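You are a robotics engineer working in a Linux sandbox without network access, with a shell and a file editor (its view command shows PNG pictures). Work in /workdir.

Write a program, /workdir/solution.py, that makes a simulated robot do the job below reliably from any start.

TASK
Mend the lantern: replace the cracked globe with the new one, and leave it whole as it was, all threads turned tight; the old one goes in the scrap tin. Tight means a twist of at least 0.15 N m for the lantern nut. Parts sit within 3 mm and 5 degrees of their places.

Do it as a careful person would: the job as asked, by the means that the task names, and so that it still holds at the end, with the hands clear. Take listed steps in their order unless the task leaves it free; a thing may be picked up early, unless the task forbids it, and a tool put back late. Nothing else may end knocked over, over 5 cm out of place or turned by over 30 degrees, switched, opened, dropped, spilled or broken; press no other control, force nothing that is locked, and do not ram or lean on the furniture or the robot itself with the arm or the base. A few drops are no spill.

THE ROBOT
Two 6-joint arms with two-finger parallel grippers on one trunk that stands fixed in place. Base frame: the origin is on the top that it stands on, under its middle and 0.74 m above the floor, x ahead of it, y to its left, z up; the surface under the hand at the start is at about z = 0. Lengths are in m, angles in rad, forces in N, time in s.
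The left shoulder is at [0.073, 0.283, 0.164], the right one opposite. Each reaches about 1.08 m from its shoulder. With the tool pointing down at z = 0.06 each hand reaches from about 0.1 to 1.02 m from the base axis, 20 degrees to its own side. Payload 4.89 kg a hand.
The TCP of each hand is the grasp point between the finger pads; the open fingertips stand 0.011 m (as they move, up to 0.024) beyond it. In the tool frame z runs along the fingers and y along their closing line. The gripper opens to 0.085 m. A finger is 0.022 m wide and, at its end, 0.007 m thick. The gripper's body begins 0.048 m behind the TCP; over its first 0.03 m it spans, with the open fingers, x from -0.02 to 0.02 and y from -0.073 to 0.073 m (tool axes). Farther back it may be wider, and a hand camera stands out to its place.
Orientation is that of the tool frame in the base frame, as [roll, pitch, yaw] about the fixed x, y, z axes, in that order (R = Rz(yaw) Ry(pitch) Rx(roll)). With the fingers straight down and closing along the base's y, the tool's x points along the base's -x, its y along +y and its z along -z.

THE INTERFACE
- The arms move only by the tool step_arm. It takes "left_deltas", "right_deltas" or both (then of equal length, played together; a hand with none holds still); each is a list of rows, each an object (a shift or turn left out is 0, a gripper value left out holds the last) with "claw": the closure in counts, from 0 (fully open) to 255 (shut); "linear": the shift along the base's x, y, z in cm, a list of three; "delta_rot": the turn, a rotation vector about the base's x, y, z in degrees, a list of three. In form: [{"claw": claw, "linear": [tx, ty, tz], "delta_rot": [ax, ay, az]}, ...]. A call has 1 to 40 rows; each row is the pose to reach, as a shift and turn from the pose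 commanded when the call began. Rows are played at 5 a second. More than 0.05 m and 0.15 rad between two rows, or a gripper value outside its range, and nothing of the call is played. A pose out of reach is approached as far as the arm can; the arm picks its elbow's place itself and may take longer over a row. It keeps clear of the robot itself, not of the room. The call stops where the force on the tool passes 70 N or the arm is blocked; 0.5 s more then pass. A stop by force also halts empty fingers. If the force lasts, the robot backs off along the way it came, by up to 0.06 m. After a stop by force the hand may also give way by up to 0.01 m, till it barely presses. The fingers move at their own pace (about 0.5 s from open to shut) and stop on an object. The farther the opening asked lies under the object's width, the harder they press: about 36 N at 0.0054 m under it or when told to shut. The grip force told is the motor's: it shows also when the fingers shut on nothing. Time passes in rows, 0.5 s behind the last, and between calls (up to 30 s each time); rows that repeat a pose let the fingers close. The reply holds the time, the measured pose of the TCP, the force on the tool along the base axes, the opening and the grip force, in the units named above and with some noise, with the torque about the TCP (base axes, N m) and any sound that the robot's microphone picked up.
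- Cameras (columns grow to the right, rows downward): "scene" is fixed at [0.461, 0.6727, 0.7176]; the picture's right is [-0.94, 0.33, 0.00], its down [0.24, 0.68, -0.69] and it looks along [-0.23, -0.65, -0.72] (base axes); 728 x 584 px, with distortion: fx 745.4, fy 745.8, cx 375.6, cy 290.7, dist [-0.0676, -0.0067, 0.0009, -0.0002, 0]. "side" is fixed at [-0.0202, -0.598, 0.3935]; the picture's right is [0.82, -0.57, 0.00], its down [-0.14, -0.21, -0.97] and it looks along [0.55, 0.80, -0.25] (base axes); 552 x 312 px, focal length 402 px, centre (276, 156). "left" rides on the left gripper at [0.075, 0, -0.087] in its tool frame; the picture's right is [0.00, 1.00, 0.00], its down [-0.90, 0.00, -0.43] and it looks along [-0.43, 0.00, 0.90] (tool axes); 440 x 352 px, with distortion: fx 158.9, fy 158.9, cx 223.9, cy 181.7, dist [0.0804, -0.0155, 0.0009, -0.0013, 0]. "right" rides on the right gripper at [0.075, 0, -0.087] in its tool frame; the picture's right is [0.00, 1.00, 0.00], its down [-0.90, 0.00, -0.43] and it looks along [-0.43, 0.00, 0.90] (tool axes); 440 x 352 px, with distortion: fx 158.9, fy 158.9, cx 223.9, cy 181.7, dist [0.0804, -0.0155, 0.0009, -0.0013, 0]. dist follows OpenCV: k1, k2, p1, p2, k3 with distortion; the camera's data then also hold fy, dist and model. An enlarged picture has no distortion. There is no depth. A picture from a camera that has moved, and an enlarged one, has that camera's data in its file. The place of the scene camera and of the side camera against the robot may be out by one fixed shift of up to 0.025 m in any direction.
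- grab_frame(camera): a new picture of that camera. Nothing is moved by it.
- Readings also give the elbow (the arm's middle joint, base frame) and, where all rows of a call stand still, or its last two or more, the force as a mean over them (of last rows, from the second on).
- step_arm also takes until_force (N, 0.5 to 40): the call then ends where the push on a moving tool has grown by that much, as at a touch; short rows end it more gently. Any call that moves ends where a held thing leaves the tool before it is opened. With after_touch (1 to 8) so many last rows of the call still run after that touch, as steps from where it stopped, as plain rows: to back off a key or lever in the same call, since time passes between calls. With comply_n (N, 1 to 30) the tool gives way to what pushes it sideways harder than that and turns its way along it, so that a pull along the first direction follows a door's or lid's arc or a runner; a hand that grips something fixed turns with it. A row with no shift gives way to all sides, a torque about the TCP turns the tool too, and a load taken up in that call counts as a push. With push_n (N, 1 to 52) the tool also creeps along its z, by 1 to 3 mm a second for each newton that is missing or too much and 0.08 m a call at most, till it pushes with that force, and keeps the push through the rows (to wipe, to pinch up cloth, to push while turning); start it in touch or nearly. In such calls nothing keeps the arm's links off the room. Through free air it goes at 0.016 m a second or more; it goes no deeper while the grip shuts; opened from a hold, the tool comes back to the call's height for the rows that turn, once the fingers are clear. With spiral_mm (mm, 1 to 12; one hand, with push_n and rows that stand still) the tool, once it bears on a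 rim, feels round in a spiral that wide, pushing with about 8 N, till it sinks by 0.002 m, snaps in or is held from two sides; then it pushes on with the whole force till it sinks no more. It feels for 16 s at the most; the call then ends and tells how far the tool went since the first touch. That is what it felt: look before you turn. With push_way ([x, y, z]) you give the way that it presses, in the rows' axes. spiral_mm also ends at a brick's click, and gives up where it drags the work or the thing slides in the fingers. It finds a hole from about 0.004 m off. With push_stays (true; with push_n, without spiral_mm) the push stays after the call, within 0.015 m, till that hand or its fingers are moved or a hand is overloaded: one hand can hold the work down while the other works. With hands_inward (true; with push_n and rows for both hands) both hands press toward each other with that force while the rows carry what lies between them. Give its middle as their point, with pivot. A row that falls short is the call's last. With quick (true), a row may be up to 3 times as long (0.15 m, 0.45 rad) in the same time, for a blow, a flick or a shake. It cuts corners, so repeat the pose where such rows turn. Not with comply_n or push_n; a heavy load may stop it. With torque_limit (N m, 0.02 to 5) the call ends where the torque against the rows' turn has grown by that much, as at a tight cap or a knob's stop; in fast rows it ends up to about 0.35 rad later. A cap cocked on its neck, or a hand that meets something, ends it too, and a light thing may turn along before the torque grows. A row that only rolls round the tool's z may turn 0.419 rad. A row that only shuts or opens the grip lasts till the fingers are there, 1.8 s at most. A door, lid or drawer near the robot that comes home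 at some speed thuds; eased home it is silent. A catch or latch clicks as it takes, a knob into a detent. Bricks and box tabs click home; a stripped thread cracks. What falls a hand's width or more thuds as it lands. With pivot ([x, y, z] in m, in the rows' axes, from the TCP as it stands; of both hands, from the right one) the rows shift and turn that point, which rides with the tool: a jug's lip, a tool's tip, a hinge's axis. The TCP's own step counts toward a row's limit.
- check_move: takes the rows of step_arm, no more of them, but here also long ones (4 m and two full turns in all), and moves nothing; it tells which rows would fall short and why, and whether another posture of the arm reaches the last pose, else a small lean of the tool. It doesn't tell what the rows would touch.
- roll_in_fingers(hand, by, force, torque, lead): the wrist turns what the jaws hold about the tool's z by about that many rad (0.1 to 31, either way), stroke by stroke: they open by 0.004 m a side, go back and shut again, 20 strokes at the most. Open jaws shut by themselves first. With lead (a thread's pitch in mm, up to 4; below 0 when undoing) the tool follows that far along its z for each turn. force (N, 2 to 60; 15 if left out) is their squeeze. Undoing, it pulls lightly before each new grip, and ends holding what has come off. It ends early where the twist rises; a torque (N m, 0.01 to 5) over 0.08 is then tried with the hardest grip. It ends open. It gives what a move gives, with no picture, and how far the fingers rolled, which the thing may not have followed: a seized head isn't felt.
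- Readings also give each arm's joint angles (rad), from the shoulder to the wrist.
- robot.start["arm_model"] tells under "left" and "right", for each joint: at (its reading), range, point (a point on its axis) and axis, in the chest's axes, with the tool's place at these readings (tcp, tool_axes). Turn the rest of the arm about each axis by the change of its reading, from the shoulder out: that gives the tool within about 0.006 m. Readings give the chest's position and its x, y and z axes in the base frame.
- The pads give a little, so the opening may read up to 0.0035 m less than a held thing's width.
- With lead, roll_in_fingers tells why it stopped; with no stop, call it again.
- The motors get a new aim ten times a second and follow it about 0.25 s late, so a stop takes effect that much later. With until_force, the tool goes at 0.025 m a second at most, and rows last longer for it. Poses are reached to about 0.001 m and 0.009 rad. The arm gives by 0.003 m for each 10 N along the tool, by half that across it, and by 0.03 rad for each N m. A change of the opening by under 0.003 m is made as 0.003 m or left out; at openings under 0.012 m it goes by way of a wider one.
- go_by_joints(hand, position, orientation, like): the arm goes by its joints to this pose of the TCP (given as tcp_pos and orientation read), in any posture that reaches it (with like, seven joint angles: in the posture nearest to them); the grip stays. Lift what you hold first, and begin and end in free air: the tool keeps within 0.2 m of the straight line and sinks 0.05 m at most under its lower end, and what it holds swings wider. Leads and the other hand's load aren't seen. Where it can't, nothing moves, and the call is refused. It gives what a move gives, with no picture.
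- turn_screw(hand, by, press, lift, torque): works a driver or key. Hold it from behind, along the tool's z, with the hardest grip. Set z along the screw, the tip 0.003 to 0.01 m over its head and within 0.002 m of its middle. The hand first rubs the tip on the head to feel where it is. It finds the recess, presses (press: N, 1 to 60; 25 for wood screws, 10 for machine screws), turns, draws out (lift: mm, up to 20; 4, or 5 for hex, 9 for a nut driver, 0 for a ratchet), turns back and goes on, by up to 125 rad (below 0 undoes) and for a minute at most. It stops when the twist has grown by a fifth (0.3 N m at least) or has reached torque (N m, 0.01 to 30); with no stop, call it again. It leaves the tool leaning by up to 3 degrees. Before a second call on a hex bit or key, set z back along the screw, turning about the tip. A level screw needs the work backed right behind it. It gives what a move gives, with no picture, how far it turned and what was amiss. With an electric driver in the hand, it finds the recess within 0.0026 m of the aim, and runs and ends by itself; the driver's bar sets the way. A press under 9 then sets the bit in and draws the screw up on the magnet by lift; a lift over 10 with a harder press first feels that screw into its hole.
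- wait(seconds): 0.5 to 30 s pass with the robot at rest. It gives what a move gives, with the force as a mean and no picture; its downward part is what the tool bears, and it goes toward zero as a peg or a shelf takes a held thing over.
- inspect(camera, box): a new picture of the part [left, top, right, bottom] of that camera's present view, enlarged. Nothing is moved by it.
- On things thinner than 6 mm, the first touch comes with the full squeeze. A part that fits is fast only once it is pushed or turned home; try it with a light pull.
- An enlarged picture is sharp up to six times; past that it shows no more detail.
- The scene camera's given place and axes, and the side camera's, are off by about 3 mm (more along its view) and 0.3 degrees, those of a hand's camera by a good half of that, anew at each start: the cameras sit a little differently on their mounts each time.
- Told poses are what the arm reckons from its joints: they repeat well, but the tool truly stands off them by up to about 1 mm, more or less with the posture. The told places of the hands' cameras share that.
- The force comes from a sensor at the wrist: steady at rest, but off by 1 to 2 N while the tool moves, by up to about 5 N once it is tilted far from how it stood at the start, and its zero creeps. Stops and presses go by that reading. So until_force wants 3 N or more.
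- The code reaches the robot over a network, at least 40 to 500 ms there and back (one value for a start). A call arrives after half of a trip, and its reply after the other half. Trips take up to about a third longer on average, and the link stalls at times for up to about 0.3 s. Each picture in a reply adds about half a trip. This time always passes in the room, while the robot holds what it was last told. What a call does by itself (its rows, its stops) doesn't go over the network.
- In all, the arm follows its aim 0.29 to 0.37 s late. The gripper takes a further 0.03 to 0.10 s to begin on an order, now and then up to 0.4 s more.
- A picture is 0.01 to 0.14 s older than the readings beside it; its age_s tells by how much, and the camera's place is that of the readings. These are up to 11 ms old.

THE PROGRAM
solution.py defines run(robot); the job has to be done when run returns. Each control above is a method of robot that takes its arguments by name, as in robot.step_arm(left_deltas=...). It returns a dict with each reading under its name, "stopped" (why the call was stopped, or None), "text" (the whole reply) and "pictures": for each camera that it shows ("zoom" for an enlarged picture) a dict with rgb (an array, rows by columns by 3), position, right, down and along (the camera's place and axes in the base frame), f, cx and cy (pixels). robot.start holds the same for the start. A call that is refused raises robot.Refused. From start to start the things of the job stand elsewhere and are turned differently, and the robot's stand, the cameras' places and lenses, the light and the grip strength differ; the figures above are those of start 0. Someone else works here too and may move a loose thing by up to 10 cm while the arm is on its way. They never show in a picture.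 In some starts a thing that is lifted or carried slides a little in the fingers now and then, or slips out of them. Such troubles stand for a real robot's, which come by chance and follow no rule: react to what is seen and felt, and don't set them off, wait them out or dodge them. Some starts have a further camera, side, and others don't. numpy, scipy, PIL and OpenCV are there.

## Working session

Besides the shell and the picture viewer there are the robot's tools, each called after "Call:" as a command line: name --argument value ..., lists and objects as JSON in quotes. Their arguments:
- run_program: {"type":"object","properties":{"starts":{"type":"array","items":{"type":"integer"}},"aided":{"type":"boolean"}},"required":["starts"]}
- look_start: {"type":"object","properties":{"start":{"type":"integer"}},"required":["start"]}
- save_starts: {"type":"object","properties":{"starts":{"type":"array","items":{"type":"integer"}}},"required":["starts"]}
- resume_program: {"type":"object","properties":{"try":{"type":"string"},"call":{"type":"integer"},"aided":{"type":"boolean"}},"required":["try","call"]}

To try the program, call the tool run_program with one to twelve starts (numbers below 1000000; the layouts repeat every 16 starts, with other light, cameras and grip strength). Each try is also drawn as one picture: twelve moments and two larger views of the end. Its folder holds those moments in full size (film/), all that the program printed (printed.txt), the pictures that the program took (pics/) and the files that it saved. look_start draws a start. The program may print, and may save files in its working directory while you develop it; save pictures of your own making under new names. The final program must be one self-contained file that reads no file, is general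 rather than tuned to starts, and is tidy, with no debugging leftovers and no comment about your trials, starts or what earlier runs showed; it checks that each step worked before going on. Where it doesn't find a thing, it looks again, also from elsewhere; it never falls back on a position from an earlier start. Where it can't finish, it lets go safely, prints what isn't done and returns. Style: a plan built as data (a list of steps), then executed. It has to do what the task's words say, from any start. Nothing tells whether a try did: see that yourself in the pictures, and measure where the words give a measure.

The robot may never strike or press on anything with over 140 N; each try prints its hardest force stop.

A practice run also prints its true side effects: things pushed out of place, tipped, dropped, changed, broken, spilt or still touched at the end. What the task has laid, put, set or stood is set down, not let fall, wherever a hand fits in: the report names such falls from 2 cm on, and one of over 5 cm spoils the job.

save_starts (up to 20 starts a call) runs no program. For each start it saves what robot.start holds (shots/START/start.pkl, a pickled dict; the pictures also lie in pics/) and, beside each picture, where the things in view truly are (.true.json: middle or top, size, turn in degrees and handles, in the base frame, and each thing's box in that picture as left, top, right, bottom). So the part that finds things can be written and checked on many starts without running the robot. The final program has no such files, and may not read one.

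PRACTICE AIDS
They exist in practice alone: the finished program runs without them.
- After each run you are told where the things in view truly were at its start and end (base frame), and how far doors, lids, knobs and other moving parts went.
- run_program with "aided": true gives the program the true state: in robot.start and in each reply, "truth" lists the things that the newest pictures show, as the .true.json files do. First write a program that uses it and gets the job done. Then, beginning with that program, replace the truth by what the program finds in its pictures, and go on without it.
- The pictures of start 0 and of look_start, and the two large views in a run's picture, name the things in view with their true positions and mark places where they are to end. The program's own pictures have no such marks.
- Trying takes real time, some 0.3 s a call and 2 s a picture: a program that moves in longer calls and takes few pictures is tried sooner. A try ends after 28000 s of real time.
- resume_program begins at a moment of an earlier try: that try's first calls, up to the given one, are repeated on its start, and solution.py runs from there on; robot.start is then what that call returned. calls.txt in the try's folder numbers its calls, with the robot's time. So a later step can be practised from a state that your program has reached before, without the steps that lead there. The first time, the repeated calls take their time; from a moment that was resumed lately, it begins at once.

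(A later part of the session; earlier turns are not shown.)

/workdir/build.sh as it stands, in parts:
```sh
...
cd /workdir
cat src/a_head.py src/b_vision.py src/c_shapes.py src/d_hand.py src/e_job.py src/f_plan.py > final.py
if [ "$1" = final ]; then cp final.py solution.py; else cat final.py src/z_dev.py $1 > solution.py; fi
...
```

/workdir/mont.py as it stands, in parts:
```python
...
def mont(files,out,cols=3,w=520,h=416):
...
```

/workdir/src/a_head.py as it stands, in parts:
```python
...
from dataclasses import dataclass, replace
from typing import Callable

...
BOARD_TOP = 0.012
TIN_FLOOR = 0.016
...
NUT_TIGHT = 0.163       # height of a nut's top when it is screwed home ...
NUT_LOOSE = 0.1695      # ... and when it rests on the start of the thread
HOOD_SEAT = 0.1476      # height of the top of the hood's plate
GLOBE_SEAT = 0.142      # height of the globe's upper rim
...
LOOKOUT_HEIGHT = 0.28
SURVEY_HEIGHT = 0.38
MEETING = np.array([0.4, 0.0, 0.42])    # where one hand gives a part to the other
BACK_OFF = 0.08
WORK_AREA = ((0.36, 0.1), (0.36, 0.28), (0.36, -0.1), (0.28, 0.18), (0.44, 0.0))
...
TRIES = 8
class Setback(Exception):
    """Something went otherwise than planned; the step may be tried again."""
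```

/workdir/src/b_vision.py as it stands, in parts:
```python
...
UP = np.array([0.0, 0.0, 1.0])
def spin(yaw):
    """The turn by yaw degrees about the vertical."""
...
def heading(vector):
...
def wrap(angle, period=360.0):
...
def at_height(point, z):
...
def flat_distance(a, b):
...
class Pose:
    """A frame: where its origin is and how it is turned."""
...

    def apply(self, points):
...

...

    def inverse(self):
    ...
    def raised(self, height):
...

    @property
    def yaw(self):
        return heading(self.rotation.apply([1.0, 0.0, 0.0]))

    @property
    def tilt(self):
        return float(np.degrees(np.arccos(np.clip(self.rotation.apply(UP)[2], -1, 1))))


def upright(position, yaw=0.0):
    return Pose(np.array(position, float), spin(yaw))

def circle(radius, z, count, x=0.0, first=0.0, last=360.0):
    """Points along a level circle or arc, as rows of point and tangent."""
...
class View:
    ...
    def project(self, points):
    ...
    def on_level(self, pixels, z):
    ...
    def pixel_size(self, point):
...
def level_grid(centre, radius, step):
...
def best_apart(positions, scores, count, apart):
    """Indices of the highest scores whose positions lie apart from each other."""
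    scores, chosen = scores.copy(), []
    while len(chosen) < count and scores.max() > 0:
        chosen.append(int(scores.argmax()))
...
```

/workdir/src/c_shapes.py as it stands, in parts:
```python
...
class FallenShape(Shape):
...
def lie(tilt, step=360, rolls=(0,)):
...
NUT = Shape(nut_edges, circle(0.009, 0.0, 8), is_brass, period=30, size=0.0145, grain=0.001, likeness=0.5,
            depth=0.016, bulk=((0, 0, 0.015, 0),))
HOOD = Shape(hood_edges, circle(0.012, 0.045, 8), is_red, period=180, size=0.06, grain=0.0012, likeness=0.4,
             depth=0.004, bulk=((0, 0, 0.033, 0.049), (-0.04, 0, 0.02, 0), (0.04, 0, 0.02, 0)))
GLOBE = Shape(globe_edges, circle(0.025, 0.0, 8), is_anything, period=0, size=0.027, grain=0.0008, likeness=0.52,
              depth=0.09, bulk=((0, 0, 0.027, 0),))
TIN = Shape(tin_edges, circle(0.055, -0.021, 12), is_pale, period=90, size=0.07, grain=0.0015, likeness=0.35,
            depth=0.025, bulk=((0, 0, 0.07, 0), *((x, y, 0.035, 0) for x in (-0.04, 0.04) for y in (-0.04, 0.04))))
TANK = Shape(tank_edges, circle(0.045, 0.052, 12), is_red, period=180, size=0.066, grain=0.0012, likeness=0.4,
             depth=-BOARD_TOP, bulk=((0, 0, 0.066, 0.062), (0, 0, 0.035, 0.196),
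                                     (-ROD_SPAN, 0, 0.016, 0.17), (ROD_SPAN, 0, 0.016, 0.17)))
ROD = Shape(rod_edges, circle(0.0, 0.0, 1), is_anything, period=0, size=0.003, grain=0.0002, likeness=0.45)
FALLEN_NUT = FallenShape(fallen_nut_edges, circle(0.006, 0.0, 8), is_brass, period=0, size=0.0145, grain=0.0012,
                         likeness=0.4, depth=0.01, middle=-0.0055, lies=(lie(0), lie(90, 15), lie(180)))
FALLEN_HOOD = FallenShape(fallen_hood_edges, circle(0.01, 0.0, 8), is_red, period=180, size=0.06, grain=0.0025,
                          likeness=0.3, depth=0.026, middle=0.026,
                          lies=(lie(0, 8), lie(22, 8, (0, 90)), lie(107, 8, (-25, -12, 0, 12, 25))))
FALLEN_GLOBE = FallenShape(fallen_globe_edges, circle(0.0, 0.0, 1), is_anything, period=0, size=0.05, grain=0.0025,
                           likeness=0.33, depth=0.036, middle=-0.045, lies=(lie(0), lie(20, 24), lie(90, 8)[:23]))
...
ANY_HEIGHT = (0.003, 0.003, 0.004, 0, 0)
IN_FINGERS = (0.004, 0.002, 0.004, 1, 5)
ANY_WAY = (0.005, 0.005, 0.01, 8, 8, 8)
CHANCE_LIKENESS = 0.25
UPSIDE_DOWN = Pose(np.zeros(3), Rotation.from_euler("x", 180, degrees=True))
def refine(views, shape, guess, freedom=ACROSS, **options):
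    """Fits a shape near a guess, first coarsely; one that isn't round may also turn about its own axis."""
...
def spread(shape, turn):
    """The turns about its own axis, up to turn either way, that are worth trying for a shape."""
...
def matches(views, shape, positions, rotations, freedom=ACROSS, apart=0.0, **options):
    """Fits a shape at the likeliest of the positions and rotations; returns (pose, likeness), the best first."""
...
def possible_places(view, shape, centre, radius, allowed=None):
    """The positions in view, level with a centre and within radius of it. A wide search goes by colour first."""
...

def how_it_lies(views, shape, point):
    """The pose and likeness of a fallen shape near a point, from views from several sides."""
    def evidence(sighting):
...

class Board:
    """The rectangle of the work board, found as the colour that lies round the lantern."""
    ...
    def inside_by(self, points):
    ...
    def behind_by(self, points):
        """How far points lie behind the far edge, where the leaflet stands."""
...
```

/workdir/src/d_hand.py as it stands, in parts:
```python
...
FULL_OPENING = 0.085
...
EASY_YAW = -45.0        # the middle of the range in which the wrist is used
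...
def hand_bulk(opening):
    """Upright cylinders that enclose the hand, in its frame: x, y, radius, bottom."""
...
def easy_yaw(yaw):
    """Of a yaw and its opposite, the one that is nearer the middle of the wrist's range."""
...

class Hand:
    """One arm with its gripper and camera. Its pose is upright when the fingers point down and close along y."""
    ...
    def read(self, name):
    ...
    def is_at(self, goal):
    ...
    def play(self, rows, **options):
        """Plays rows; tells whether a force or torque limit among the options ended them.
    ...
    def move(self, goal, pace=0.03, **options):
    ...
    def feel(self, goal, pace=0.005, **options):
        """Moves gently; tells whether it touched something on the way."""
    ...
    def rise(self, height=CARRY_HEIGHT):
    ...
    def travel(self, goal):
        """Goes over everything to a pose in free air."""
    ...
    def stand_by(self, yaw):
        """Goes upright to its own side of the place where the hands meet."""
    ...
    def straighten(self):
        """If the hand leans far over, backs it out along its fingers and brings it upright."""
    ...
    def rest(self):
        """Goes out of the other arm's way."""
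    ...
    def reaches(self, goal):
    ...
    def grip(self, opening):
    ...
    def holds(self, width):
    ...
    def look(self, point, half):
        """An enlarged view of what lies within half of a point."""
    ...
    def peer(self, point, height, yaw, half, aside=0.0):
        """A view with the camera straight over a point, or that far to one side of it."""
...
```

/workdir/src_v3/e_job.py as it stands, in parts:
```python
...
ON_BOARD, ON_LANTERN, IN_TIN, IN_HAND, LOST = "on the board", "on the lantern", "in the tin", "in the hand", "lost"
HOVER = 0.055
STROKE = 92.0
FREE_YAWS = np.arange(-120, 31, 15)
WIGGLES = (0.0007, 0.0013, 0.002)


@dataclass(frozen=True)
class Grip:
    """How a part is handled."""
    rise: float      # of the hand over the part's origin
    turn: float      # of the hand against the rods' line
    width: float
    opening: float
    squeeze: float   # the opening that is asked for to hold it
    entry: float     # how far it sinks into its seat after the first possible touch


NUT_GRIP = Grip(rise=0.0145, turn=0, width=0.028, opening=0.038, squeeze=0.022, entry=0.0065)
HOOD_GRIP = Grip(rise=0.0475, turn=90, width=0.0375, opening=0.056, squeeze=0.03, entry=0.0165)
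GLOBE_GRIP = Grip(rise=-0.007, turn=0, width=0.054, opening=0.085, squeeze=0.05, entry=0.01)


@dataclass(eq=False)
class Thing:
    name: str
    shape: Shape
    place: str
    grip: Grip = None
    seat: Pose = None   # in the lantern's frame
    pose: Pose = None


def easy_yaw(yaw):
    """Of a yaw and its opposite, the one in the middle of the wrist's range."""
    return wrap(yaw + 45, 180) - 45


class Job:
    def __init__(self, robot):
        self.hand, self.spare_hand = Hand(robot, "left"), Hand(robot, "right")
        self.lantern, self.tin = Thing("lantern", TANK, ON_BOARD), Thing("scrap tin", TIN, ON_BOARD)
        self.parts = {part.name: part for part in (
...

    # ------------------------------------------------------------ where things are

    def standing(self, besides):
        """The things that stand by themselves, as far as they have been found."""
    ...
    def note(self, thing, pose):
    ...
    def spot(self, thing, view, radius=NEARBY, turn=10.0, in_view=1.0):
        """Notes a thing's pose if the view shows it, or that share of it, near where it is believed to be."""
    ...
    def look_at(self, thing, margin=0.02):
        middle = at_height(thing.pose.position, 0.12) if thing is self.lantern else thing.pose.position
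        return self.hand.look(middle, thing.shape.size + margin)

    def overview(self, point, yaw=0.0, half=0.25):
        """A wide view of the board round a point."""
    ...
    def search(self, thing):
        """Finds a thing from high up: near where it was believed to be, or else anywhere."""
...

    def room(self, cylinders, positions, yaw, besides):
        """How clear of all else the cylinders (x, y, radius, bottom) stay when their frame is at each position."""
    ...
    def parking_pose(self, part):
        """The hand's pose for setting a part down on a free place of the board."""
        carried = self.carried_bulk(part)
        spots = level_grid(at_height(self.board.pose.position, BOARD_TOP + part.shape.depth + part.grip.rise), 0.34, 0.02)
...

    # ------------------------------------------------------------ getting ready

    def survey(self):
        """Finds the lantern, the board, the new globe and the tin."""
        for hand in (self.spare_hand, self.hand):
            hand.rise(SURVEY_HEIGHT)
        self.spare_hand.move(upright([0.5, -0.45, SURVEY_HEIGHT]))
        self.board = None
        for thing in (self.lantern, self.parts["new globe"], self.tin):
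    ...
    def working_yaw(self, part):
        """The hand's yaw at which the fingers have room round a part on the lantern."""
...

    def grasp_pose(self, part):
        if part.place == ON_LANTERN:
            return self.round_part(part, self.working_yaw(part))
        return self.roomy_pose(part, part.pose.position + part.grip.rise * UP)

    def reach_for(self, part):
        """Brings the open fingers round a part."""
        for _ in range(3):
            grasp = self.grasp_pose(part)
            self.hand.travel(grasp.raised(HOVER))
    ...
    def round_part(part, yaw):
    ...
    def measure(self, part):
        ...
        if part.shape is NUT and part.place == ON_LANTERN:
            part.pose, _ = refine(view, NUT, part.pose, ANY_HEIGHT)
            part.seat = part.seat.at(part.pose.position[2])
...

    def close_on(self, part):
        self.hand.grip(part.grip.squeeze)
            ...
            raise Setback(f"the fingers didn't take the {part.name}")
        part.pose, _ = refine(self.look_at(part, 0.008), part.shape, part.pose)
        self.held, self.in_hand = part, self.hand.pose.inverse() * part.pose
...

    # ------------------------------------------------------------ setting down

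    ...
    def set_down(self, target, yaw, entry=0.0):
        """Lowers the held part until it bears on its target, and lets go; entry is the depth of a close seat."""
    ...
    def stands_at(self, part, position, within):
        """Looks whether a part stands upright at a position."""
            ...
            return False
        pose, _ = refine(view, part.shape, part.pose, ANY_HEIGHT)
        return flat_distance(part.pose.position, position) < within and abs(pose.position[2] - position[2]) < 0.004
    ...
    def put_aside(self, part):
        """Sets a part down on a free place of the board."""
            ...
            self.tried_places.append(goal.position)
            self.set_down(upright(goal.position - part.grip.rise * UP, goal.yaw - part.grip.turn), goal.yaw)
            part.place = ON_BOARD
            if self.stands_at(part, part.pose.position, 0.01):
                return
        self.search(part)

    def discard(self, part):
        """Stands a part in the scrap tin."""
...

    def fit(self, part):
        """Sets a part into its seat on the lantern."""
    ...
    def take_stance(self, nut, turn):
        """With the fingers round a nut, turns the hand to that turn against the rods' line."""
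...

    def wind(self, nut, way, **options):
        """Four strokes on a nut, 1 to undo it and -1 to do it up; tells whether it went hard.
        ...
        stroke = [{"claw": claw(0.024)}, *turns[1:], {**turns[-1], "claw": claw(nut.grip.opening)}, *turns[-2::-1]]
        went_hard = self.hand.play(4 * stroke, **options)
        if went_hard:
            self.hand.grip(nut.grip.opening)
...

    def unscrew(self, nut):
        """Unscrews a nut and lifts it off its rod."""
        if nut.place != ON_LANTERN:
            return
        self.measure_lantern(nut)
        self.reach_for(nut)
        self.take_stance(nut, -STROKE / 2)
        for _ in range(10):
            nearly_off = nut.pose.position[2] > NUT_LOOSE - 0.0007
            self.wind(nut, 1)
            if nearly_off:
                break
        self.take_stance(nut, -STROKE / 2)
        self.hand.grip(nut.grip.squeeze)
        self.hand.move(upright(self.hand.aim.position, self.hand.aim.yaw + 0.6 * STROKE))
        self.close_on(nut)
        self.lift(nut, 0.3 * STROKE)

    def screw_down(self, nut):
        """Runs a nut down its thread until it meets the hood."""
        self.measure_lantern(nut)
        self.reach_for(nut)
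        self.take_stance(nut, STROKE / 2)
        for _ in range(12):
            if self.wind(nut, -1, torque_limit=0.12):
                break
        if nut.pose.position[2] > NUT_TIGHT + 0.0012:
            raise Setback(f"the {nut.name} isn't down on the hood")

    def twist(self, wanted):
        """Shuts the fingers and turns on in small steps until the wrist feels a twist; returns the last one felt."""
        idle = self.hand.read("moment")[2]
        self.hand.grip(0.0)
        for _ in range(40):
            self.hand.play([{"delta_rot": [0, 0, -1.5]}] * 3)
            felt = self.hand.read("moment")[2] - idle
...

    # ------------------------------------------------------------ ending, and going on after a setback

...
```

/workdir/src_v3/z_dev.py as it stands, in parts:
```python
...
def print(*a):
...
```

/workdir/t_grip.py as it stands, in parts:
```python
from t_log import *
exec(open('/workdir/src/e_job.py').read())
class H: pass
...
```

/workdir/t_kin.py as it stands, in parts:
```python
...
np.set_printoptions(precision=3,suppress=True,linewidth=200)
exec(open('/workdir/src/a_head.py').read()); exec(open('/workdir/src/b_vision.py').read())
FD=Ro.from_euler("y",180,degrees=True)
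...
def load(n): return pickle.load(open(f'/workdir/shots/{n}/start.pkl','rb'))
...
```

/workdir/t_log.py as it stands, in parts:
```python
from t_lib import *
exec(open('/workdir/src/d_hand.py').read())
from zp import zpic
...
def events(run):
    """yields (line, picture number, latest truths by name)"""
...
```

```bash
cd /workdir && python3 - <<'EOF'
s=open('src_v3/e_job.py').read()
def sub(old,new,count=1):
    global s
    assert s.count(old)>=1,old
    s=s.replace(old,new) if count==0 else s.replace(old,new,count)
def between(a,b,new):
    global s
    i,j=s.index(a),s.index(b); assert i<j,(a,b)
    s=s[:i]+new+s[j:]

between('HOVER = 0.055','class Job:','''HOVER = 0.055
STROKE = 92.0
GOES_HARD = 0.12        # a twist that a running nut doesn't take
FREE_YAWS = EASY_YAW + np.arange(-75, 76, 15)
WIGGLES = (0.0007, 0.0013, 0.002)
ASKEW, TOPPLED = 10.0, 45.0
LEVELS = ((0.008, 0.07, np.inf), (0.055, 0.0, 0.07), (0.14, 0.0, 0.1))  # table, tank, top: height, ring round the lantern


@dataclass(frozen=True)
class Grip:
    """How a part is handled."""
    rise: float      # of the hand over the part's origin
    turn: float      # of the hand against the rods' line
    width: float
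    opening: float
    squeeze: float   # the opening that is asked for to hold it
    entry: float     # how far it sinks into its seat after the first possible touch
    over: float      # of the hand over the middle of the part when that has toppled
    fallen: FallenShape


NUT_GRIP = Grip(rise=0.0145, turn=0, width=0.028, opening=0.038, squeeze=0.022, entry=0.0065, over=0.02, fallen=FALLEN_NUT)
HOOD_GRIP = Grip(rise=0.0475, turn=90, width=0.0375, opening=0.056, squeeze=0.03, entry=0.0165, over=0.014, fallen=FALLEN_HOOD)
GLOBE_GRIP = Grip(rise=-0.007, turn=0, width=0.054, opening=0.085, squeeze=0.05, entry=0.01, over=0.011, fallen=FALLEN_GLOBE)


@dataclass(eq=False)
class Thing:
    name: str
    shape: Shape
    place: str
    grip: Grip = None
    seat: Pose = None   # in the lantern's frame
    pose: Pose = None

    @property
    def middle(self):
        return upright(self.grip.fallen.middle * UP)


class OutOfReach(Setback):
    """The working hand has no room or no reach there."""


''')
sub('''        self.hand, self.spare_hand = Hand(robot, "left"), Hand(robot, "right")
''','''        self.left, self.right = Hand(robot, "left"), Hand(robot, "right")
        self.hand = self.left
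''')
sub('''    # ------------------------------------------------------------ where things are
''','''    @property
    def spare_hand(self):
        return self.right if self.hand is self.left else self.left

    def work_with(self, hand):
        if hand is not self.hand:
            self.hand.rest()
            self.hand = hand

    # ------------------------------------------------------------ where things are
''')
between('    def room(self','    # ------------------------------------------------------------ getting ready','''    def suspects(self, part, view):
        """The points, the likeliest first, where a wide view may show a part that lies in any way."""
        shape, found = part.grip.fallen, []
        twins = [other.pose.apply(part.middle.position) for other in self.parts.values()
                 if other.shape is part.shape and other is not part]
        for height, inner, outer in LEVELS:
            def allowed(points):
                aside = np.linalg.norm((points - self.lantern.pose.position)[:, :2], axis=1)
                fine = (inner <= aside) & (aside < outer) & (self.board.behind_by(points) < 0.13)
                for twin in twins:
                    apart = np.linalg.norm(view.project(points) - view.project(twin), axis=1) * view.pixel_size(twin)
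                    fine &= apart > 1.2 * part.shape.size
                return fine

            places = possible_places(view, shape, at_height(part.pose.position, height + shape.depth), 0.4, allowed)
            found += matches([view], shape, places, sum(shape.lies, []), ANY_WAY, apart=0.6 * shape.size)
        points = np.array([pose.position for pose, _ in found]).reshape(-1, 3)
        likeness = np.array([likeness for _, likeness in found]) - 2 * np.maximum(self.board.behind_by(points) - 0.04, 0)
        return points[best_apart(points, likeness, 3, 0.6 * shape.size)]

    def examine(self, part, point):
        """Looks from three sides whether a part lies at a point; notes its pose if so."""
        shape, yaw = part.grip.fallen, easy_yaw(heading(point - self.lantern.pose.position))
        views = [self.hand.peer(point, CLOSE_LOOK_HEIGHT, yaw, shape.size + 0.03, aside) for aside in (0.0, -0.16, 0.16)]
        pose, likeness = how_it_lies(views, shape, point)
        pose = pose * part.middle.inverse()
        twin = any(np.linalg.norm((other.pose * part.middle).position - (pose * part.middle).position) < 0.012
                   for other in self.parts.values() if other.shape is part.shape and other is not part)
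        if likeness > shape.likeness and not twin:
            part.pose = pose
        return part.pose is pose

    def locate(self, part):
        """Finds a part that may have fallen: first where it was last, then from high up."""
        last = (part.pose * part.middle).position
        if self.examine(part, last):
            return
        for point in (last, *WORK_AREA):
            if any(self.examine(part, suspect) for suspect in self.suspects(part, self.overview(point))):
                return
        raise Setback(f"the {part.name} isn't in sight")

    # ------------------------------------------------------------ where there is room

    def room(self, cylinders, positions, yaw, besides):
        """How clear of all else the cylinders (x, y, radius, bottom) stay when their frame is at each position."""
        least = np.full(len(positions), np.inf)
        for x, y, radius, bottom in cylinders:
            foot = positions + spin(yaw).apply([x, y, bottom])
            least = np.minimum(least, 0.025 + 0.4 * foot[:, 2] - radius - self.board.behind_by(foot))
            for other in self.standing(besides):
                for other_x, other_y, other_radius, top in other.shape.bulk:
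                    away = foot - other.pose.apply([other_x, other_y, top])
                    aside = np.linalg.norm(away[:, :2], axis=1) - radius - other_radius
                    least = np.minimum(least, np.maximum(aside, away[:, 2]))
        return least

    def first_reachable(self, choices):
        """Of (merit, position, yaw), the best hand pose that is within reach."""
        for merit, position, yaw in sorted(choices, key=lambda choice: -choice[0])[:60]:
            if self.hand.reaches(upright(position, yaw)):
                return upright(position, yaw)
        raise OutOfReach("the hand finds no room")

    def roomy_pose(self, part, position, yaws=FREE_YAWS):
        """The hand's pose at a position, at that one of the yaws at which it keeps clearest of all but the part."""
        rooms = [self.room(hand_bulk(part.grip.opening), position[None], yaw, part)[0] for yaw in yaws]
        return self.first_reachable([(min(room, 0.03) - 2e-5 * abs(yaw - EASY_YAW), position, yaw)
                                     for room, yaw in zip(rooms, yaws) if room > min(max(rooms), 0) - 0.004])

    def carried_bulk(self):
        part = self.held
        return [(*spin(self.in_hand.yaw).apply([x, y, 0])[:2], radius, -part.grip.rise - part.shape.depth)
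                for x, y, radius, _ in part.shape.bulk]

    def parking_pose(self, part):
        """The hand's pose for setting a part down on a free place of the board, clear of the arms' feet."""
        carried = self.carried_bulk()
        spots = level_grid(at_height(self.board.pose.position, BOARD_TOP + part.shape.depth + part.grip.rise), 0.34, 0.02)
        for place in self.tried_places:
            spots = spots[np.linalg.norm((spots - place)[:, :2], axis=1) > 0.04]
        to_lantern, *to_arms = (np.linalg.norm((spots - point)[:, :2], axis=1)
                                for point in (self.lantern.pose.position, self.left.base, self.right.base))
        handiness = -0.03 * to_lantern + 0.3 * np.minimum(np.min(to_arms, axis=0), 0.35)
        choices = []
        for yaw in FREE_YAWS[::2]:
            margin = np.min([self.board.inside_by(spots + spin(yaw).apply([x, y, 0])) - radius
                             for x, y, radius, _ in carried], axis=0)
            room = self.room(hand_bulk(part.grip.opening) + carried, spots, yaw, part)
            merit = np.minimum(room, 0.035) + 0.5 * np.minimum(margin, 0.03) + handiness - 2e-5 * abs(yaw - self.hand.pose.yaw)
            fit = (room > 0.008) & (margin > 0.006)
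            choices += [(value, spot, yaw) for value, spot in zip(merit[fit], spots[fit])]
        return self.first_reachable(choices)

''')
sub('''        for hand in (self.spare_hand, self.hand):
            hand.rise(SURVEY_HEIGHT)
        self.spare_hand.move(upright([0.5, -0.45, SURVEY_HEIGHT]))
''','''        self.left.rise(SURVEY_HEIGHT)
        self.right.rest()
''')
between('    def grasp_pose(self','    def reach_for(','''    def grasp_pose(self, part):
        if part.place == ON_LANTERN:
            return self.round_part(part, self.working_yaw(part))
        yaws = FREE_YAWS
        if part.shape.period:
            yaws = yaws_like(part.pose.yaw + part.grip.turn, part.shape.period)
        return self.roomy_pose(part, part.pose.position + part.grip.rise * UP, yaws)

''')
sub('refine(view, NUT,','refine([view], NUT,')
sub('refine(self.look_at(part, 0.008), part.shape','refine([self.look_at(part, 0.008)], part.shape')
sub('refine(view, part.shape, part.pose, ANY_HEIGHT)','refine([view], part.shape, part.pose, ANY_HEIGHT)')
between('    def close_on(','    # ------------------------------------------------------------ setting down','''    def squeeze(self, part, hand):
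        hand.grip(part.grip.squeeze)
        if not hand.holds(part.grip.width):
            raise Setback(f"the fingers didn't take the {part.name}")

    def close_on(self, part):
        self.squeeze(part, self.hand)
        part.pose, _ = refine([self.look_at(part, 0.008)], part.shape, part.pose)
        self.held, self.in_hand = part, self.hand.pose.inverse() * part.pose

    def lift(self, part, turn=0.0):
        """Takes the held part up. Out of a seat it is drawn gently, turning that much."""
        out = upright(self.hand.aim.position + (part.grip.entry + 0.008) * UP, self.hand.aim.yaw + turn)
        limit = {"torque_limit": GOES_HARD} if turn else {}
        if part.place != ON_BOARD and self.hand.feel(out, pace=0.002, **limit):
            self.held = None
            raise Setback(f"the {part.name} is stuck")
        part.place = IN_HAND
        self.hand.rise()

    def pick_up(self, part):
        if part.shape is NUT:
            self.unscrew(part)
        if self.held is not part:
            self.reach_for(part)
            self.close_on(part)
            self.lift(part)

    def check_grip(self):
        """Measures how the held part lies in the fingers. It can slide along the pads and swing between them."""
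        part, toppled = self.held, self.in_hand.tilt > TOPPLED
        shape, origin = (part.grip.fallen, part.middle) if toppled else (part.shape, upright([0, 0, 0]))
        view = self.hand.look((self.hand.pose * self.in_hand * origin).position, shape.size + 0.015)
        hand, expected = self.hand.pose, self.hand.pose * self.in_hand * origin
        slides = level_grid(np.zeros(3), 0.016, shape.grain)[:, [0, 2, 1]]
        swings = [Rotation.from_rotvec(hand.rotation.apply([0, pitch, 0]), degrees=True) for pitch in range(-24, 25, 3)]
        rotations = [swing * expected.rotation * about for swing in swings for about in spread(shape, 15 if shape is NUT else 4)]
        found = matches([view], shape, expected.position + hand.rotation.apply(slides), rotations, IN_FINGERS, axes=hand.rotation)
        seen = found and found[0][1] > 0.8 * shape.likeness
        if not self.hand.holds(part.grip.width) or not (seen or toppled):
            raise Setback(f"the {part.name} doesn't lie in the fingers as it should")
        if seen:
            slid, steady = found[0][0], refine([view], shape, expected)[0]
            unmoved = (np.linalg.norm(steady.position - expected.position) < 0.001
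                       and np.linalg.norm(slid.position - steady.position) < 0.0025 and (steady.inverse() * slid).tilt < 2.5)
            self.in_hand = hand.inverse() * (steady if unmoved else slid) * origin.inverse()

''')
sub('self.carried_bulk(part)','self.carried_bulk()',0)
sub('''            self.set_down(upright(goal.position - part.grip.rise * UP, goal.yaw - part.grip.turn), goal.yaw)
            part.place = ON_BOARD
            if self.stands_at(part, part.pose.position, 0.01):
                return
        self.search(part)
''','''            self.set_down(upright(goal.position - part.grip.rise * UP, goal.yaw + self.in_hand.yaw), goal.yaw)
            part.place = ON_BOARD
            if not self.stands_at(part, part.pose.position, 0.01):
                part.place = LOST
                raise Setback(f"the {part.name} doesn't stand where it was put")
''')
between('    def discard(','    def fit(self','''    def is_in_tin(self, part):
        x, y, _ = self.tin.pose.inverse().apply((part.pose * part.middle).position)
        return max(abs(x), abs(y)) < TIN.size - 0.8 * part.shape.size

    def discard(self, part):
        """Stands a part in the scrap tin."""
        if part.place != IN_TIN:
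            self.pick_up(part)
            self.search(self.tin)
            middle = at_height(self.tin.pose.position, TIN_FLOOR + part.shape.depth)
            self.set_down(upright(middle), self.roomy_pose(part, middle + part.grip.rise * UP).yaw)
            part.place = IN_TIN
        self.search(self.tin)
        if part.pose.tilt > ASKEW or not self.spot(part, self.look_at(part)):
            self.locate(part)
        if not self.is_in_tin(part):
            part.place = LOST
            raise Setback(f"the {part.name} is outside the tin")

    def measure_lantern(self, part):
        """Measures the lantern with the camera straight over it, the hand being turned as a part needs it."""
        for _ in range(3):
            middle = at_height(self.lantern.pose.position, 0.12)
            if self.spot(self.lantern, self.hand.peer(middle, LOOKOUT_HEIGHT, self.working_yaw(part), TANK.size + 0.02)):
                return
            self.search(self.lantern)
        raise Setback("the lantern isn't where it seemed to be")

''')
sub('''        middle = at_height(thing.pose.position, 0.12) if thing is self.lantern else thing.pose.position
        return self.hand.look(middle, thing.shape.size + margin)
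''','''        return self.hand.look(thing.pose.position, thing.shape.size + margin)
''')
sub('def wind(self, nut, way, **options):','def wind(self, nut, way):')
sub('''        went_hard = self.hand.play(4 * stroke, **options)
''','''        loosening = way > 0 and nut.pose.position[2] < NUT_TIGHT + 0.002
        went_hard = self.hand.play(4 * stroke, **({} if loosening else {"torque_limit": GOES_HARD}))
''')
between('    def unscrew(','    def twist(','''    def unscrew(self, nut):
        """Unscrews a nut and lifts it off its rod. One that only rests on its thread is first turned into it."""
        if nut.place != ON_LANTERN:
            return
        self.measure_lantern(nut)
        self.reach_for(nut)
        if nut.pose.position[2] > NUT_NEARLY_OFF:
            self.take_stance(nut, STROKE / 2)
            self.wind(nut, -1)
        self.take_stance(nut, -STROKE / 2)
        for _ in range(10):
            nearly_off = nut.pose.position[2] > NUT_NEARLY_OFF
            if self.wind(nut, 1) or nearly_off:
                break
        self.take_stance(nut, -STROKE / 2)
        self.squeeze(nut, self.hand)
        if self.hand.move(upright(self.hand.aim.position, self.hand.aim.yaw + 0.6 * STROKE), torque_limit=GOES_HARD):
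            raise Setback(f"the {nut.name} goes hard")
        self.close_on(nut)
        self.lift(nut, 0.3 * STROKE)

    def screw_down(self, nut):
        """Runs a nut down its thread until it meets the hood."""
        if nut.place != ON_LANTERN:
            self.fit(nut)
        self.measure_lantern(nut)
        self.reach_for(nut)
        self.take_stance(nut, STROKE / 2)
        for _ in range(12):
            if self.wind(nut, -1):
                break
        if nut.pose.position[2] > NUT_TIGHT + 0.0012:
            raise Setback(f"the {nut.name} isn't down on the hood")

''')
i=s.index('    # ------------------------------------------------------------ ending, and')
s=s[:i]+'''    # ------------------------------------------------------------ parts that have got away

    def gather(self, part):
        """Takes a part up as it lies, with the fingers down and closing square to its axis."""
        axis, tilt = part.pose.rotation.apply(UP), part.pose.tilt
        along, over = (part.middle.position[2], part.grip.over) if tilt > TOPPLED else (part.grip.rise - 0.015, 0.015)
        yaws = FREE_YAWS if part.shape is not HOOD else yaws_like(part.pose.yaw + part.grip.turn, 180)
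        if ASKEW < tilt < 180 - ASKEW:
            yaws = yaws_like(heading(axis), 180)
        grasp = self.roomy_pose(part, part.pose.apply(along * UP) + over * UP, yaws)
        self.hand.grip(part.grip.opening)
        self.hand.travel(grasp.raised(HOVER))
        if self.hand.feel(grasp) and self.hand.pose.position[2] > grasp.position[2] + 0.003:
            raise Setback(f"the fingers met something on their way to the {part.name}")
        self.squeeze(part, self.hand)
        lying = self.hand.pose.inverse() * part.pose * upright(along * UP)
        axis = lying.rotation.apply(UP)
        squared = Rotation.align_vectors([axis * [1, 0, 1]], [axis])[0] * lying.rotation
        self.held, self.in_hand = part, Pose(lying.position * [1, 0, 1], squared) * upright(-along * UP)
        self.lift(part)

    def regain(self, part):
        """Finds a lost part, and takes it up with either hand unless it is in its place."""
        self.work_with(self.left)
        self.locate(part)
        off = (self.lantern.pose * part.seat).inverse() * part.pose
        if off.tilt < 5 and abs(off.position[2]) < 0.003 and np.hypot(*off.position[:2]) < 0.01:
            part.place, part.pose = ON_LANTERN, upright(part.pose.position, part.pose.yaw)
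        elif part is self.parts["cracked globe"] and self.is_in_tin(part):
            part.place = IN_TIN
        else:
            try:
                self.gather(part)
            except OutOfReach:
                self.work_with(self.right)
                self.gather(part)

    def hand_over(self):
        """Gives a toppled part to the other hand, which takes it by its top, its fingers passing between the giver's."""
        part, giver, taker = self.held, self.hand, self.spare_hand
        side = giver.outward
        self.check_grip()
        x, _, z = self.in_hand.rotation.apply(UP)
        pitch = wrap(heading([z, x]) - 10) + 10
        yaw, leaning = -90 * side * np.sign(pitch), side * abs(pitch)
        giving, taking = (spin(25 * side) * Rotation.from_euler("x", share * leaning, degrees=True) for share in (-0.4, 0.6))
        giving, taking = giving * spin(yaw), Pose(MEETING, taking)
        giver.stand_by(25 * side + yaw)
        giver.move(Pose(MEETING - giving.apply(self.in_hand.apply(part.grip.rise * UP)), giving))
        self.check_grip()
        taking = Pose((giver.pose * self.in_hand).apply(part.grip.rise * UP), taking.rotation)
        taker.grip(min(part.grip.opening, part.grip.width + 0.016))
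        taker.stand_by(25 * side)
        taker.move(taking * upright(BACK_OFF * UP))
        if taker.feel(taking) or not taker.is_at(taking):
            raise Setback(f"the other hand didn't get round the {part.name}")
        self.squeeze(part, taker)
        self.hand, self.in_hand = taker, taker.pose.inverse() * giver.pose * self.in_hand
        self.clear_hands()

    def clear_hands(self):
        """Opens the fingers that carry nothing, sends the spare hand to rest and raises the working one."""
        for hand in (self.spare_hand, self.hand):
            if hand is not self.hand or not self.held:
                hand.grip(min(FULL_OPENING, hand.read("grip_width") + 0.012))
        self.spare_hand.rest()
        self.hand.straighten()
        self.hand.rise()

    def recover(self, doubtful):
        """Brings things into a state from which a step can begin anew; the doubtful parts are looked for afresh."""
        self.hand.play([{}])
        if self.held and not self.hand.holds(self.held.grip.width):
            self.held.place, self.held = LOST, None
        self.clear_hands()
        for part in self.parts.values():
            if not self.held and (part.place == LOST or part in doubtful):
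                part.place = LOST
                self.regain(part)
        if self.held and self.in_hand.tilt > TOPPLED:
            self.hand_over()
        if self.held and (self.hand is self.right or self.in_hand.tilt > ASKEW):
            self.put_aside(self.held)
        self.work_with(self.left)

    # ------------------------------------------------------------ steps

    def carry_out(self, step):
        """Does a step of the plan, several times if need be; tells whether it is done."""
        parts = [self.parts[name] for name in step.parts]
        for attempt in range(TRIES):
            try:
                if attempt:
                    self.recover(parts if attempt > 1 else [])
                step.action(self, *parts)
                return True
            except (Setback, self.hand.robot.Refused) as setback:
                print(f"Trying to {step.what}: {setback}.")
        return False

    def withdraw(self):
        self.hand.rise(SURVEY_HEIGHT)

    def let_go(self):
        """Sets down what a hand still holds, and takes the hand away."""
        self.clear_hands()
        if self.held:
            self.put_aside(self.held)
        self.withdraw()
'''
open('src/e_job.py','w').write(s)

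a=open('src/a_head.py').read()
a=a.replace("HOOD_SEAT =","NUT_NEARLY_OFF = NUT_LOOSE - 0.0007\nHOOD_SEAT =").replace("SURVEY_HEIGHT =","CLOSE_LOOK_HEIGHT = 0.32\nSURVEY_HEIGHT =")
open('src/a_head.py','w').write(a)
d=open('src/d_hand.py').read()
d=d.replace('''class Hand:''','''def yaws_like(yaw, period):
    """The yaws in the wrist's range that differ from one by whole periods."""
    yaws = easy_yaw(yaw) + np.arange(-180, 181, period)
    return yaws[np.abs(yaws - EASY_YAW) <= (115 if period > 90 else 90)]


class Hand:''')
open('src/d_hand.py','w').write(d)
b=open('src/b_vision.py').read()
b=b.replace("while len(chosen) < count and scores.max() > 0:","while len(chosen) < count and scores.max(initial=0) > 0:")
open('src/b_vision.py','w').write(b)
EOF
cat > t_fall.py <<'EOF'
from t_log import *
from t_rec import recs
exec(open('/workdir/src/e_job.py').read())
R=recs(); sel=[int(a) for a in sys.argv[2:]] or range(len(R)); mode=sys.argv[1]
class H:
    def __init__(s,*a): pass
Hand=H
for i in sel:
    d=R[i]; S=pickle.load(open(f'runs/{d["run"]}/state_02.pkl','rb'))
    V=[view_of(d['run'],n,S)[0] for n in d['pics']]
    job=Job(None); job.board=B=Board.__new__(Board); B.pose=upright(*S['board'][:2]); B.half=S['board'][2]
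    job.note(job.lantern,upright([*d['lantern'][:2],0],d['lantern'][2]))
    part=job.parts[d['part']]; c=np.array(d['centre']); part.pose=upright(V[0].position+[0.075,0,0]); t0=time.time()
    T={}
    for l,cur,T in events(d['run']):
        if 'REC {' in l and str(d['pics']) in l: break
    if part.shape is GLOBE:
        o='new globe' if d['part']=='cracked globe' else 'cracked globe'; k='globe' if o=='new globe' else o
        job.parts[o].pose=upright(T[k][0]+[0,0,0.045])
    if d['part']=='second nut':
        job.parts['first nut'].pose=upright([9,9,0])
        for e in R:
            if e['run']==d['run'] and e['part']=='first nut': job.parts['first nut'].pose=upright(np.array(e['centre'])+[0,0,0.005])
    if mode=='wide':
        P=job.suspects(part,V[0])
        print(i,d['part'],d['tilt'],[f"{flat_distance(p,c)*1000:.0f}/{(p-c)[2]*1000:.0f}" for p in P],'%.1fs'%(time.time()-t0))
    else:
        p,q=how_it_lies(V[1:],part.grip.fallen,c+[0.003,0.003,0.01]); cz={'nut':-0.0025,'ood':-0.0035,'obe':0.0}[d['part'][-3:]]
        print(i,d['part'],d['tilt'],np.round((p.apply([0,0,cz])-c)*1000,1),'t%.0f q%.2f'%(p.tilt,q),'%.1fs'%(time.time()-t0))
EOF
python3 t_fall.py close > o1.txt 2>&1 & python3 t_fall.py wide > o2.txt 2>&1; wait; paste o2.txt o1.txt | sed 's/  */ /g'
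```

```text
0 first nut 0 ['5/11', '63/146', '188/9'] 1.2s	0 first nut 0 [-1.1 0. 0.5] t6 q0.72 3.6s
1 second nut 90 ['174/-6', '144/110', '147/127'] 0.5s	1 second nut 90 [-1.4 0.8 0.5] t91 q0.59 2.3s
2 hood 21 ['17/-18', '43/-90', '68/-140'] 14.2s	2 hood 21 [-1.4 0.4 0.2] t22 q0.53 93.7s
3 first nut 0 ['6/-8', '77/130', '72/131'] 1.9s	3 first nut 0 [ 1. -0.2 -1.2] t2 q0.71 2.7s
4 second nut 90 ['40/-116', '4/-4', '32/-105'] 1.1s	4 second nut 90 [ 0.8 -0.1 -0.5] t90 q0.66 3.6s
5 first nut 90 ['322/-140', '22/-33', '29/-22'] 1.4s	5 first nut 90 [ 0.1 0.7 -1. ] t91 q0.59 2.1s
6 first nut 0 ['4/8', '204/56', '124/4'] 2.0s	6 first nut 0 [ 0.1 0.5 -0.7] t3 q0.74 2.5s
7 second nut 0 ['3/7', '286/11', '295/9'] 2.4s	7 second nut 0 [ 0.1 0.6 -1.6] t3 q0.76 2.5s
8 hood 109 ['292/75', '276/133', '306/74'] 8.6s	8 hood 109 [ 0.6 1. -0.9] t109 q0.63 92.9s
9 cracked globe 180 ['142/44', '248/2', '77/7'] 13.6s	9 cracked globe 180 [1.1 1.1 0.4] t1 q0.62 4.3s
10 new globe 90 ['99/43', '103/10', '137/13'] 11.2s	10 new globe 90 [5. 3.4 1.6] t89 q0.32 4.5s
11 first nut 90 ['176/54', '192/43', '14/-15'] 0.6s	11 first nut 90 [-0.8 -0.5 0.5] t90 q0.67 2.7s
12 second nut 180 ['6/6', '268/138', '269/64'] 0.4s	12 second nut 180 [-0.1 -0.3 0.5] t179 q0.62 2.6s
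13 hood 0 ['1/3', '18/-80', '42/-99'] 13.9s	13 hood 0 [-0.3 -0.8 -0.7] t0 q0.47 96.7s
14 new globe 90 ['61/140', '334/-12', '118/132'] 10.9s	14 new globe 90 [ 6. -4.9 -0.8] t90 q0.35 4.3s
15 first nut 90 ['418/-8', '408/-11', '426/-4'] 2.5s	15 first nut 90 [-1. 0.6 1. ] t91 q0.51 3.2s
16 second nut 180 ['1/4', '3/89', '53/48'] 0.5s	16 second nut 180 [ 0.4 0.2 -0.6] t179 q0.60 2.9s
17 hood 25 ['83/23', '19/-137', '69/-52'] 11.7s	17 hood 25 [0.2 2.8 3.2] t20 q0.35 96.1s
18 new globe 0 ['13/-17', '178/-16', '208/121'] 11.9s	18 new globe 0 [-0.6 1.1 1.3] t0 q0.70 4.0s
19 first nut 90 ['91/38', '337/-12', '94/23'] 0.7s	19 first nut 90 [-1.2 0.6 1.9] t88 q0.48 2.2s
20 second nut 0 ['3/-2', '29/101', '117/60'] 0.6s	20 second nut 0 [ 0.7 -0.9 -0.6] t2 q0.77 2.4s
21 hood 158 ['23/15', '39/-7', '97/142'] 11.7s	21 hood 158 [ -7.6 -15.3 42.5] t17 q0.39 90.5s
22 cracked globe 100 ['173/17', '213/133', '224/41'] 12.7s	22 cracked globe 100 [-0.8 -0.4 0.4] t86 q0.40 4.8s
23 new globe 19 ['117/19', '8/-16', '105/117'] 11.3s	23 new globe 19 [ 0.6 -1.4 0.3] t19 q0.72 4.5s
24 first nut 0 ['251/-143', '397/-140', '388/-139'] 0.4s	24 first nut 0 [ 0.8 -0.1 -0.1] t1 q0.74 2.2s
25 first nut 90 ['9/11', '19/-100', '30/-101'] 0.9s	25 first nut 90 [-1.4 0.3 -0.8] t90 q0.61 2.3s
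```

```bash
cd /workdir && python3 - <<'EOF'
s=open('t_fall.py').read()
s=s.replace("class H:","ims=[]\nclass H:")
s=s.replace("        print(i,d['part'],d['tilt'],[f","""        im=V[0].picture['rgb'][:,:,::-1].copy(); cv2.circle(im,tuple(V[0].project(c).astype(int)),16,(0,255,0),1); cv2.putText(im,str(i),(4,18),0,0.6,(0,255,255),2)
        for k,p in enumerate(P): cv2.putText(im,str(k),tuple(V[0].project(p).astype(int)+[-5,5]),0,0.5,(255,0,255),2)
        ims.append(im)
        print(i,d['part'],d['tilt'],[f""")
s+="if ims: mont(ims,'pics/m.png',4,440,352)\n"
open('t_fall.py','w').write(s)
EOF
python3 t_fall.py wide 1 5 15 19 24 8 17 9 10 14 22 11 >/dev/null
```

```text
(no output)
```

View /workdir/pics/m.png

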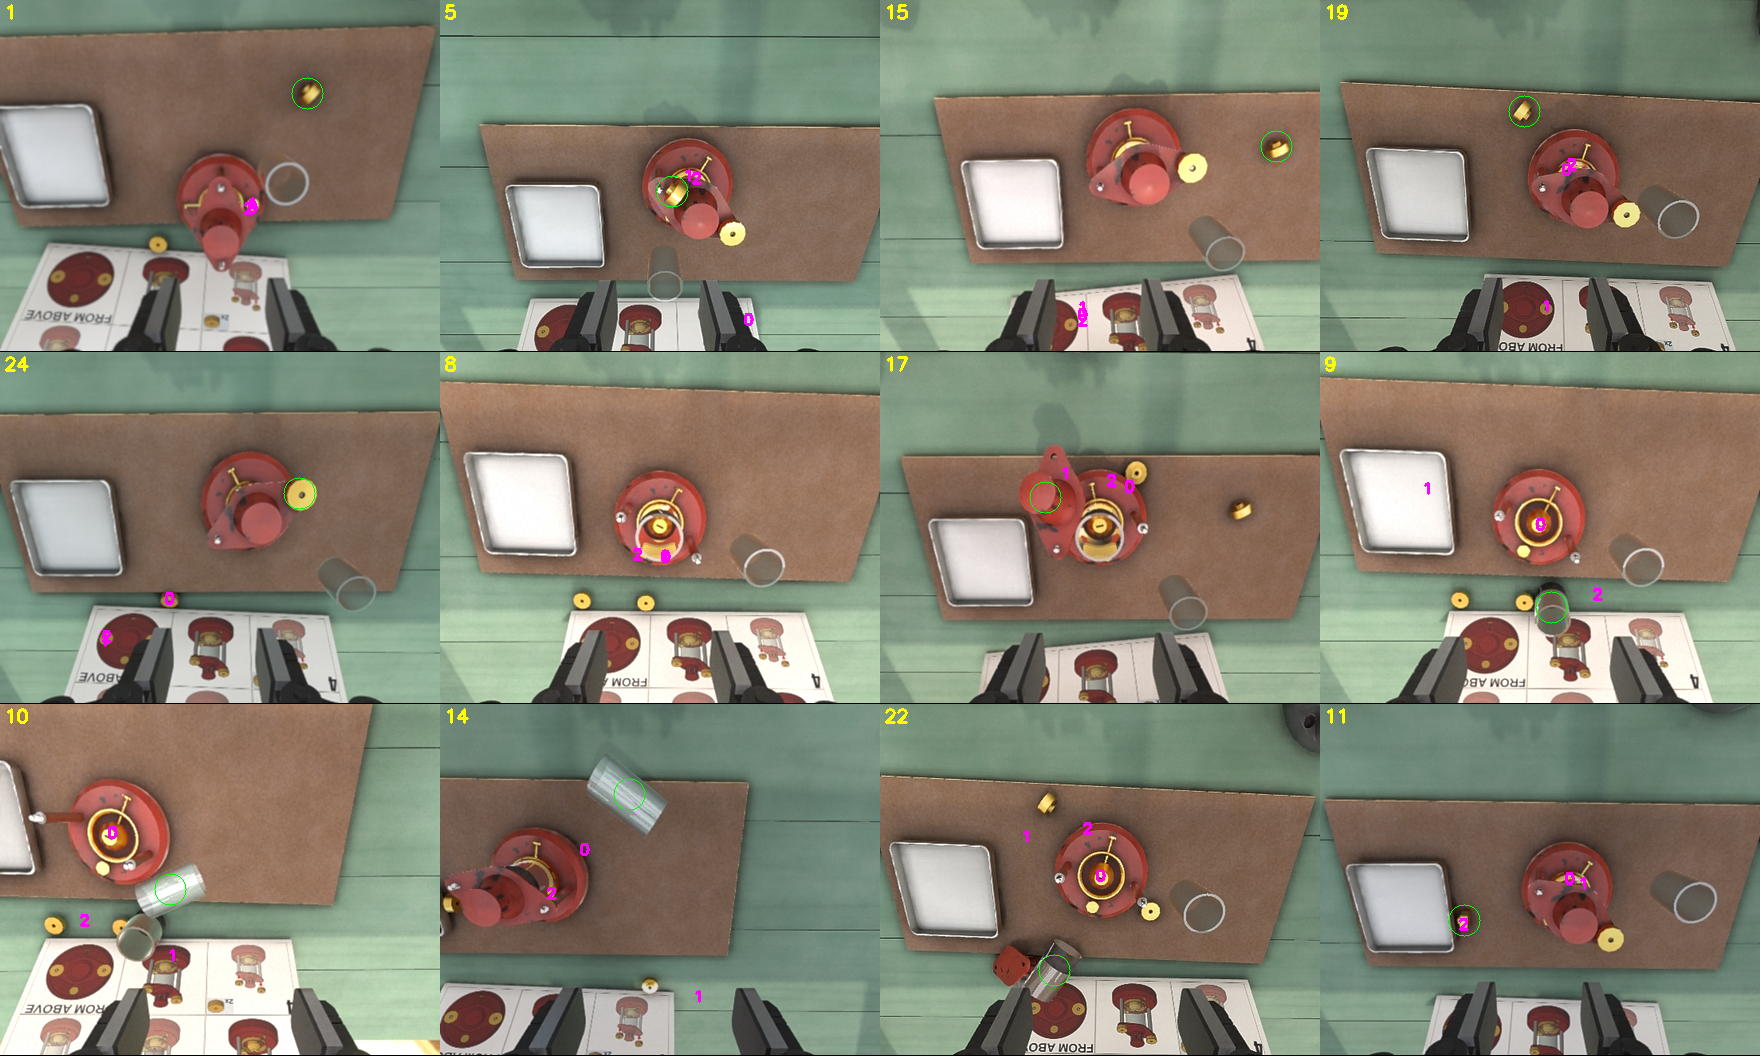

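```bash
cd /workdir && python3 - <<'EOF'
c=open('src/c_shapes.py').read()
old=c[c.index('def how_it_lies('):c.index('class Board')]
new='''def evidence(views, shape, sighting):
    """How many more of a shape's edge points fit than would by chance."""
    pose, likeness = sighting
    count = sum(len(shape.edges(pose.inverse().apply(view.position))) for view in views)
    return count * (likeness - CHANCE_LIKENESS)


def how_it_lies(views, shape, point):
    """The pose and likeness of a fallen shape near a point, from views from several sides."""
    weigh, step = partial(evidence, views, shape), 1.5 * shape.grain
    positions = np.vstack([level_grid(point + z * UP, 6 * step, step) for z in np.arange(-0.022, 0.022, step)])
    found = [sighting for rotations in shape.lies for sighting in matches(views, shape, positions, rotations, ANY_WAY)]
    best = max(found, key=weigh, default=(upright(point), 0.0))
    if shape is FALLEN_NUT:
        best = max(best, refine(views, shape, best[0] * UPSIDE_DOWN, ANY_WAY), key=weigh)
    return best


'''
c=c.replace(old,new).replace("fallen_nut_edges, circle(0.006, 0.0, 8)","fallen_nut_edges, circle(0.002, 0.0, 8)")
c=c.replace("lies=(lie(0, 8), lie(22, 8, (0, 90)), lie(107, 8, (-25, -12, 0, 12, 25)))","lies=(lie(0, 10)[:18], lie(22, 10, (0, 90)), lie(107, 10, (-22, 0, 22)))").replace("period=180, size=0.06, grain=0.0025","period=180, size=0.06, grain=0.003")
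open('src/c_shapes.py','w').write(c)
a=open('src/a_head.py').read()
a=a.replace("from typing","from functools import partial\nfrom typing"); open('src/a_head.py','w').write(a)
s=open('src/e_job.py').read()
old=s[s.index("            found += matches([view], shape, places"):s.index("    def examine(")]
new='''            for rotations in shape.lies:
                found += matches([view], shape, places, rotations, ANY_WAY, apart=0.6 * shape.size)
        points = np.array([pose.position for pose, _ in found]).reshape(-1, 3)
        weights = np.array([evidence([view], shape, sighting) for sighting in found])
        weights *= np.where(self.board.behind_by(points) > 0.06, 0.3, 1.0)
        return points[best_apart(view.on_level(view.project(points), 0.0), weights, 5, 0.6 * shape.size)]

'''
s=s.replace(old,new); open('src/e_job.py','w').write(s)
EOF
python3 t_fall.py wide 0 1 3 4 5 6 7 11 12 15 16 19 20 24 25 2 13 17 > o1.txt 2>&1 & python3 t_fall.py wide 9 10 14 18 22 23 > o2.txt 2>&1; wait; cat o1.txt o2.txt
```

```text
0 first nut 0 ['5/11', '158/133', '165/134', '195/151', '55/137'] 1.8s
1 second nut 90 ['144/110', '147/127', '6/-8', '165/41', '200/45'] 1.0s
3 first nut 0 ['79/127', '87/129', '72/131', '97/4', '67/136'] 2.0s
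4 second nut 90 ['32/-103', '42/-88', '33/-103', '59/-108', '52/-11'] 1.7s
5 first nut 90 ['7/6', '42/-96', '336/-138', '28/-102', '30/-96'] 2.1s
6 first nut 0 ['6/12', '209/57', '126/4', '224/138', '244/154'] 2.6s
7 second nut 0 ['3/7', '286/11', '260/16', '295/9', '164/-10'] 2.7s
11 first nut 90 ['170/51', '201/150', '7/-18', '165/119', '177/36'] 1.2s
12 second nut 180 ['4/3', '262/146', '266/53', '286/150', '280/52'] 1.2s
15 first nut 90 ['232/116', '6/-16', '208/109', '426/-4', '223/124'] 2.6s
16 second nut 180 ['1/5', '16/118', '52/45', '13/-10', '53/48'] 1.3s
19 first nut 90 ['91/36', '3/1', '75/136', '94/23', '9/-7'] 1.1s
20 second nut 0 ['3/-2', '100/33', '108/34', '91/52', '127/130'] 1.2s
24 first nut 0 ['251/-143', '253/-133', '74/0', '75/-103', '67/-13'] 1.3s
25 first nut 90 ['5/8', '11/12', '6/10', '26/-106', '9/-13'] 1.1s
2 hood 21 ['10/1', '49/-109', '63/-103', '145/-146', '37/-99'] 6.5s
13 hood 0 ['2/-3', '46/-80', '43/-94', '52/-146', '231/-140'] 5.7s
17 hood 25 ['74/-51', '9/2', '31/19', '96/-111', '87/-7'] 6.0s
9 cracked globe 180 ['142/44', '2/4', '248/2', '159/43', '77/7'] 16.1s
10 new globe 90 ['99/43', '74/45', '137/13', '4/9', '98/43'] 12.0s
14 new globe 90 ['71/137', '61/140', '140/51', '118/132', '130/-11'] 15.1s
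18 new globe 0 ['7/-1', '215/100', '133/117', '148/18', '178/-16'] 12.3s
22 cracked globe 100 ['181/40', '224/7', '213/133', '224/41', '241/38'] 14.2s
23 new globe 19 ['117/19', '8/-16', '186/25', '135/105', '96/25'] 14.8s
```

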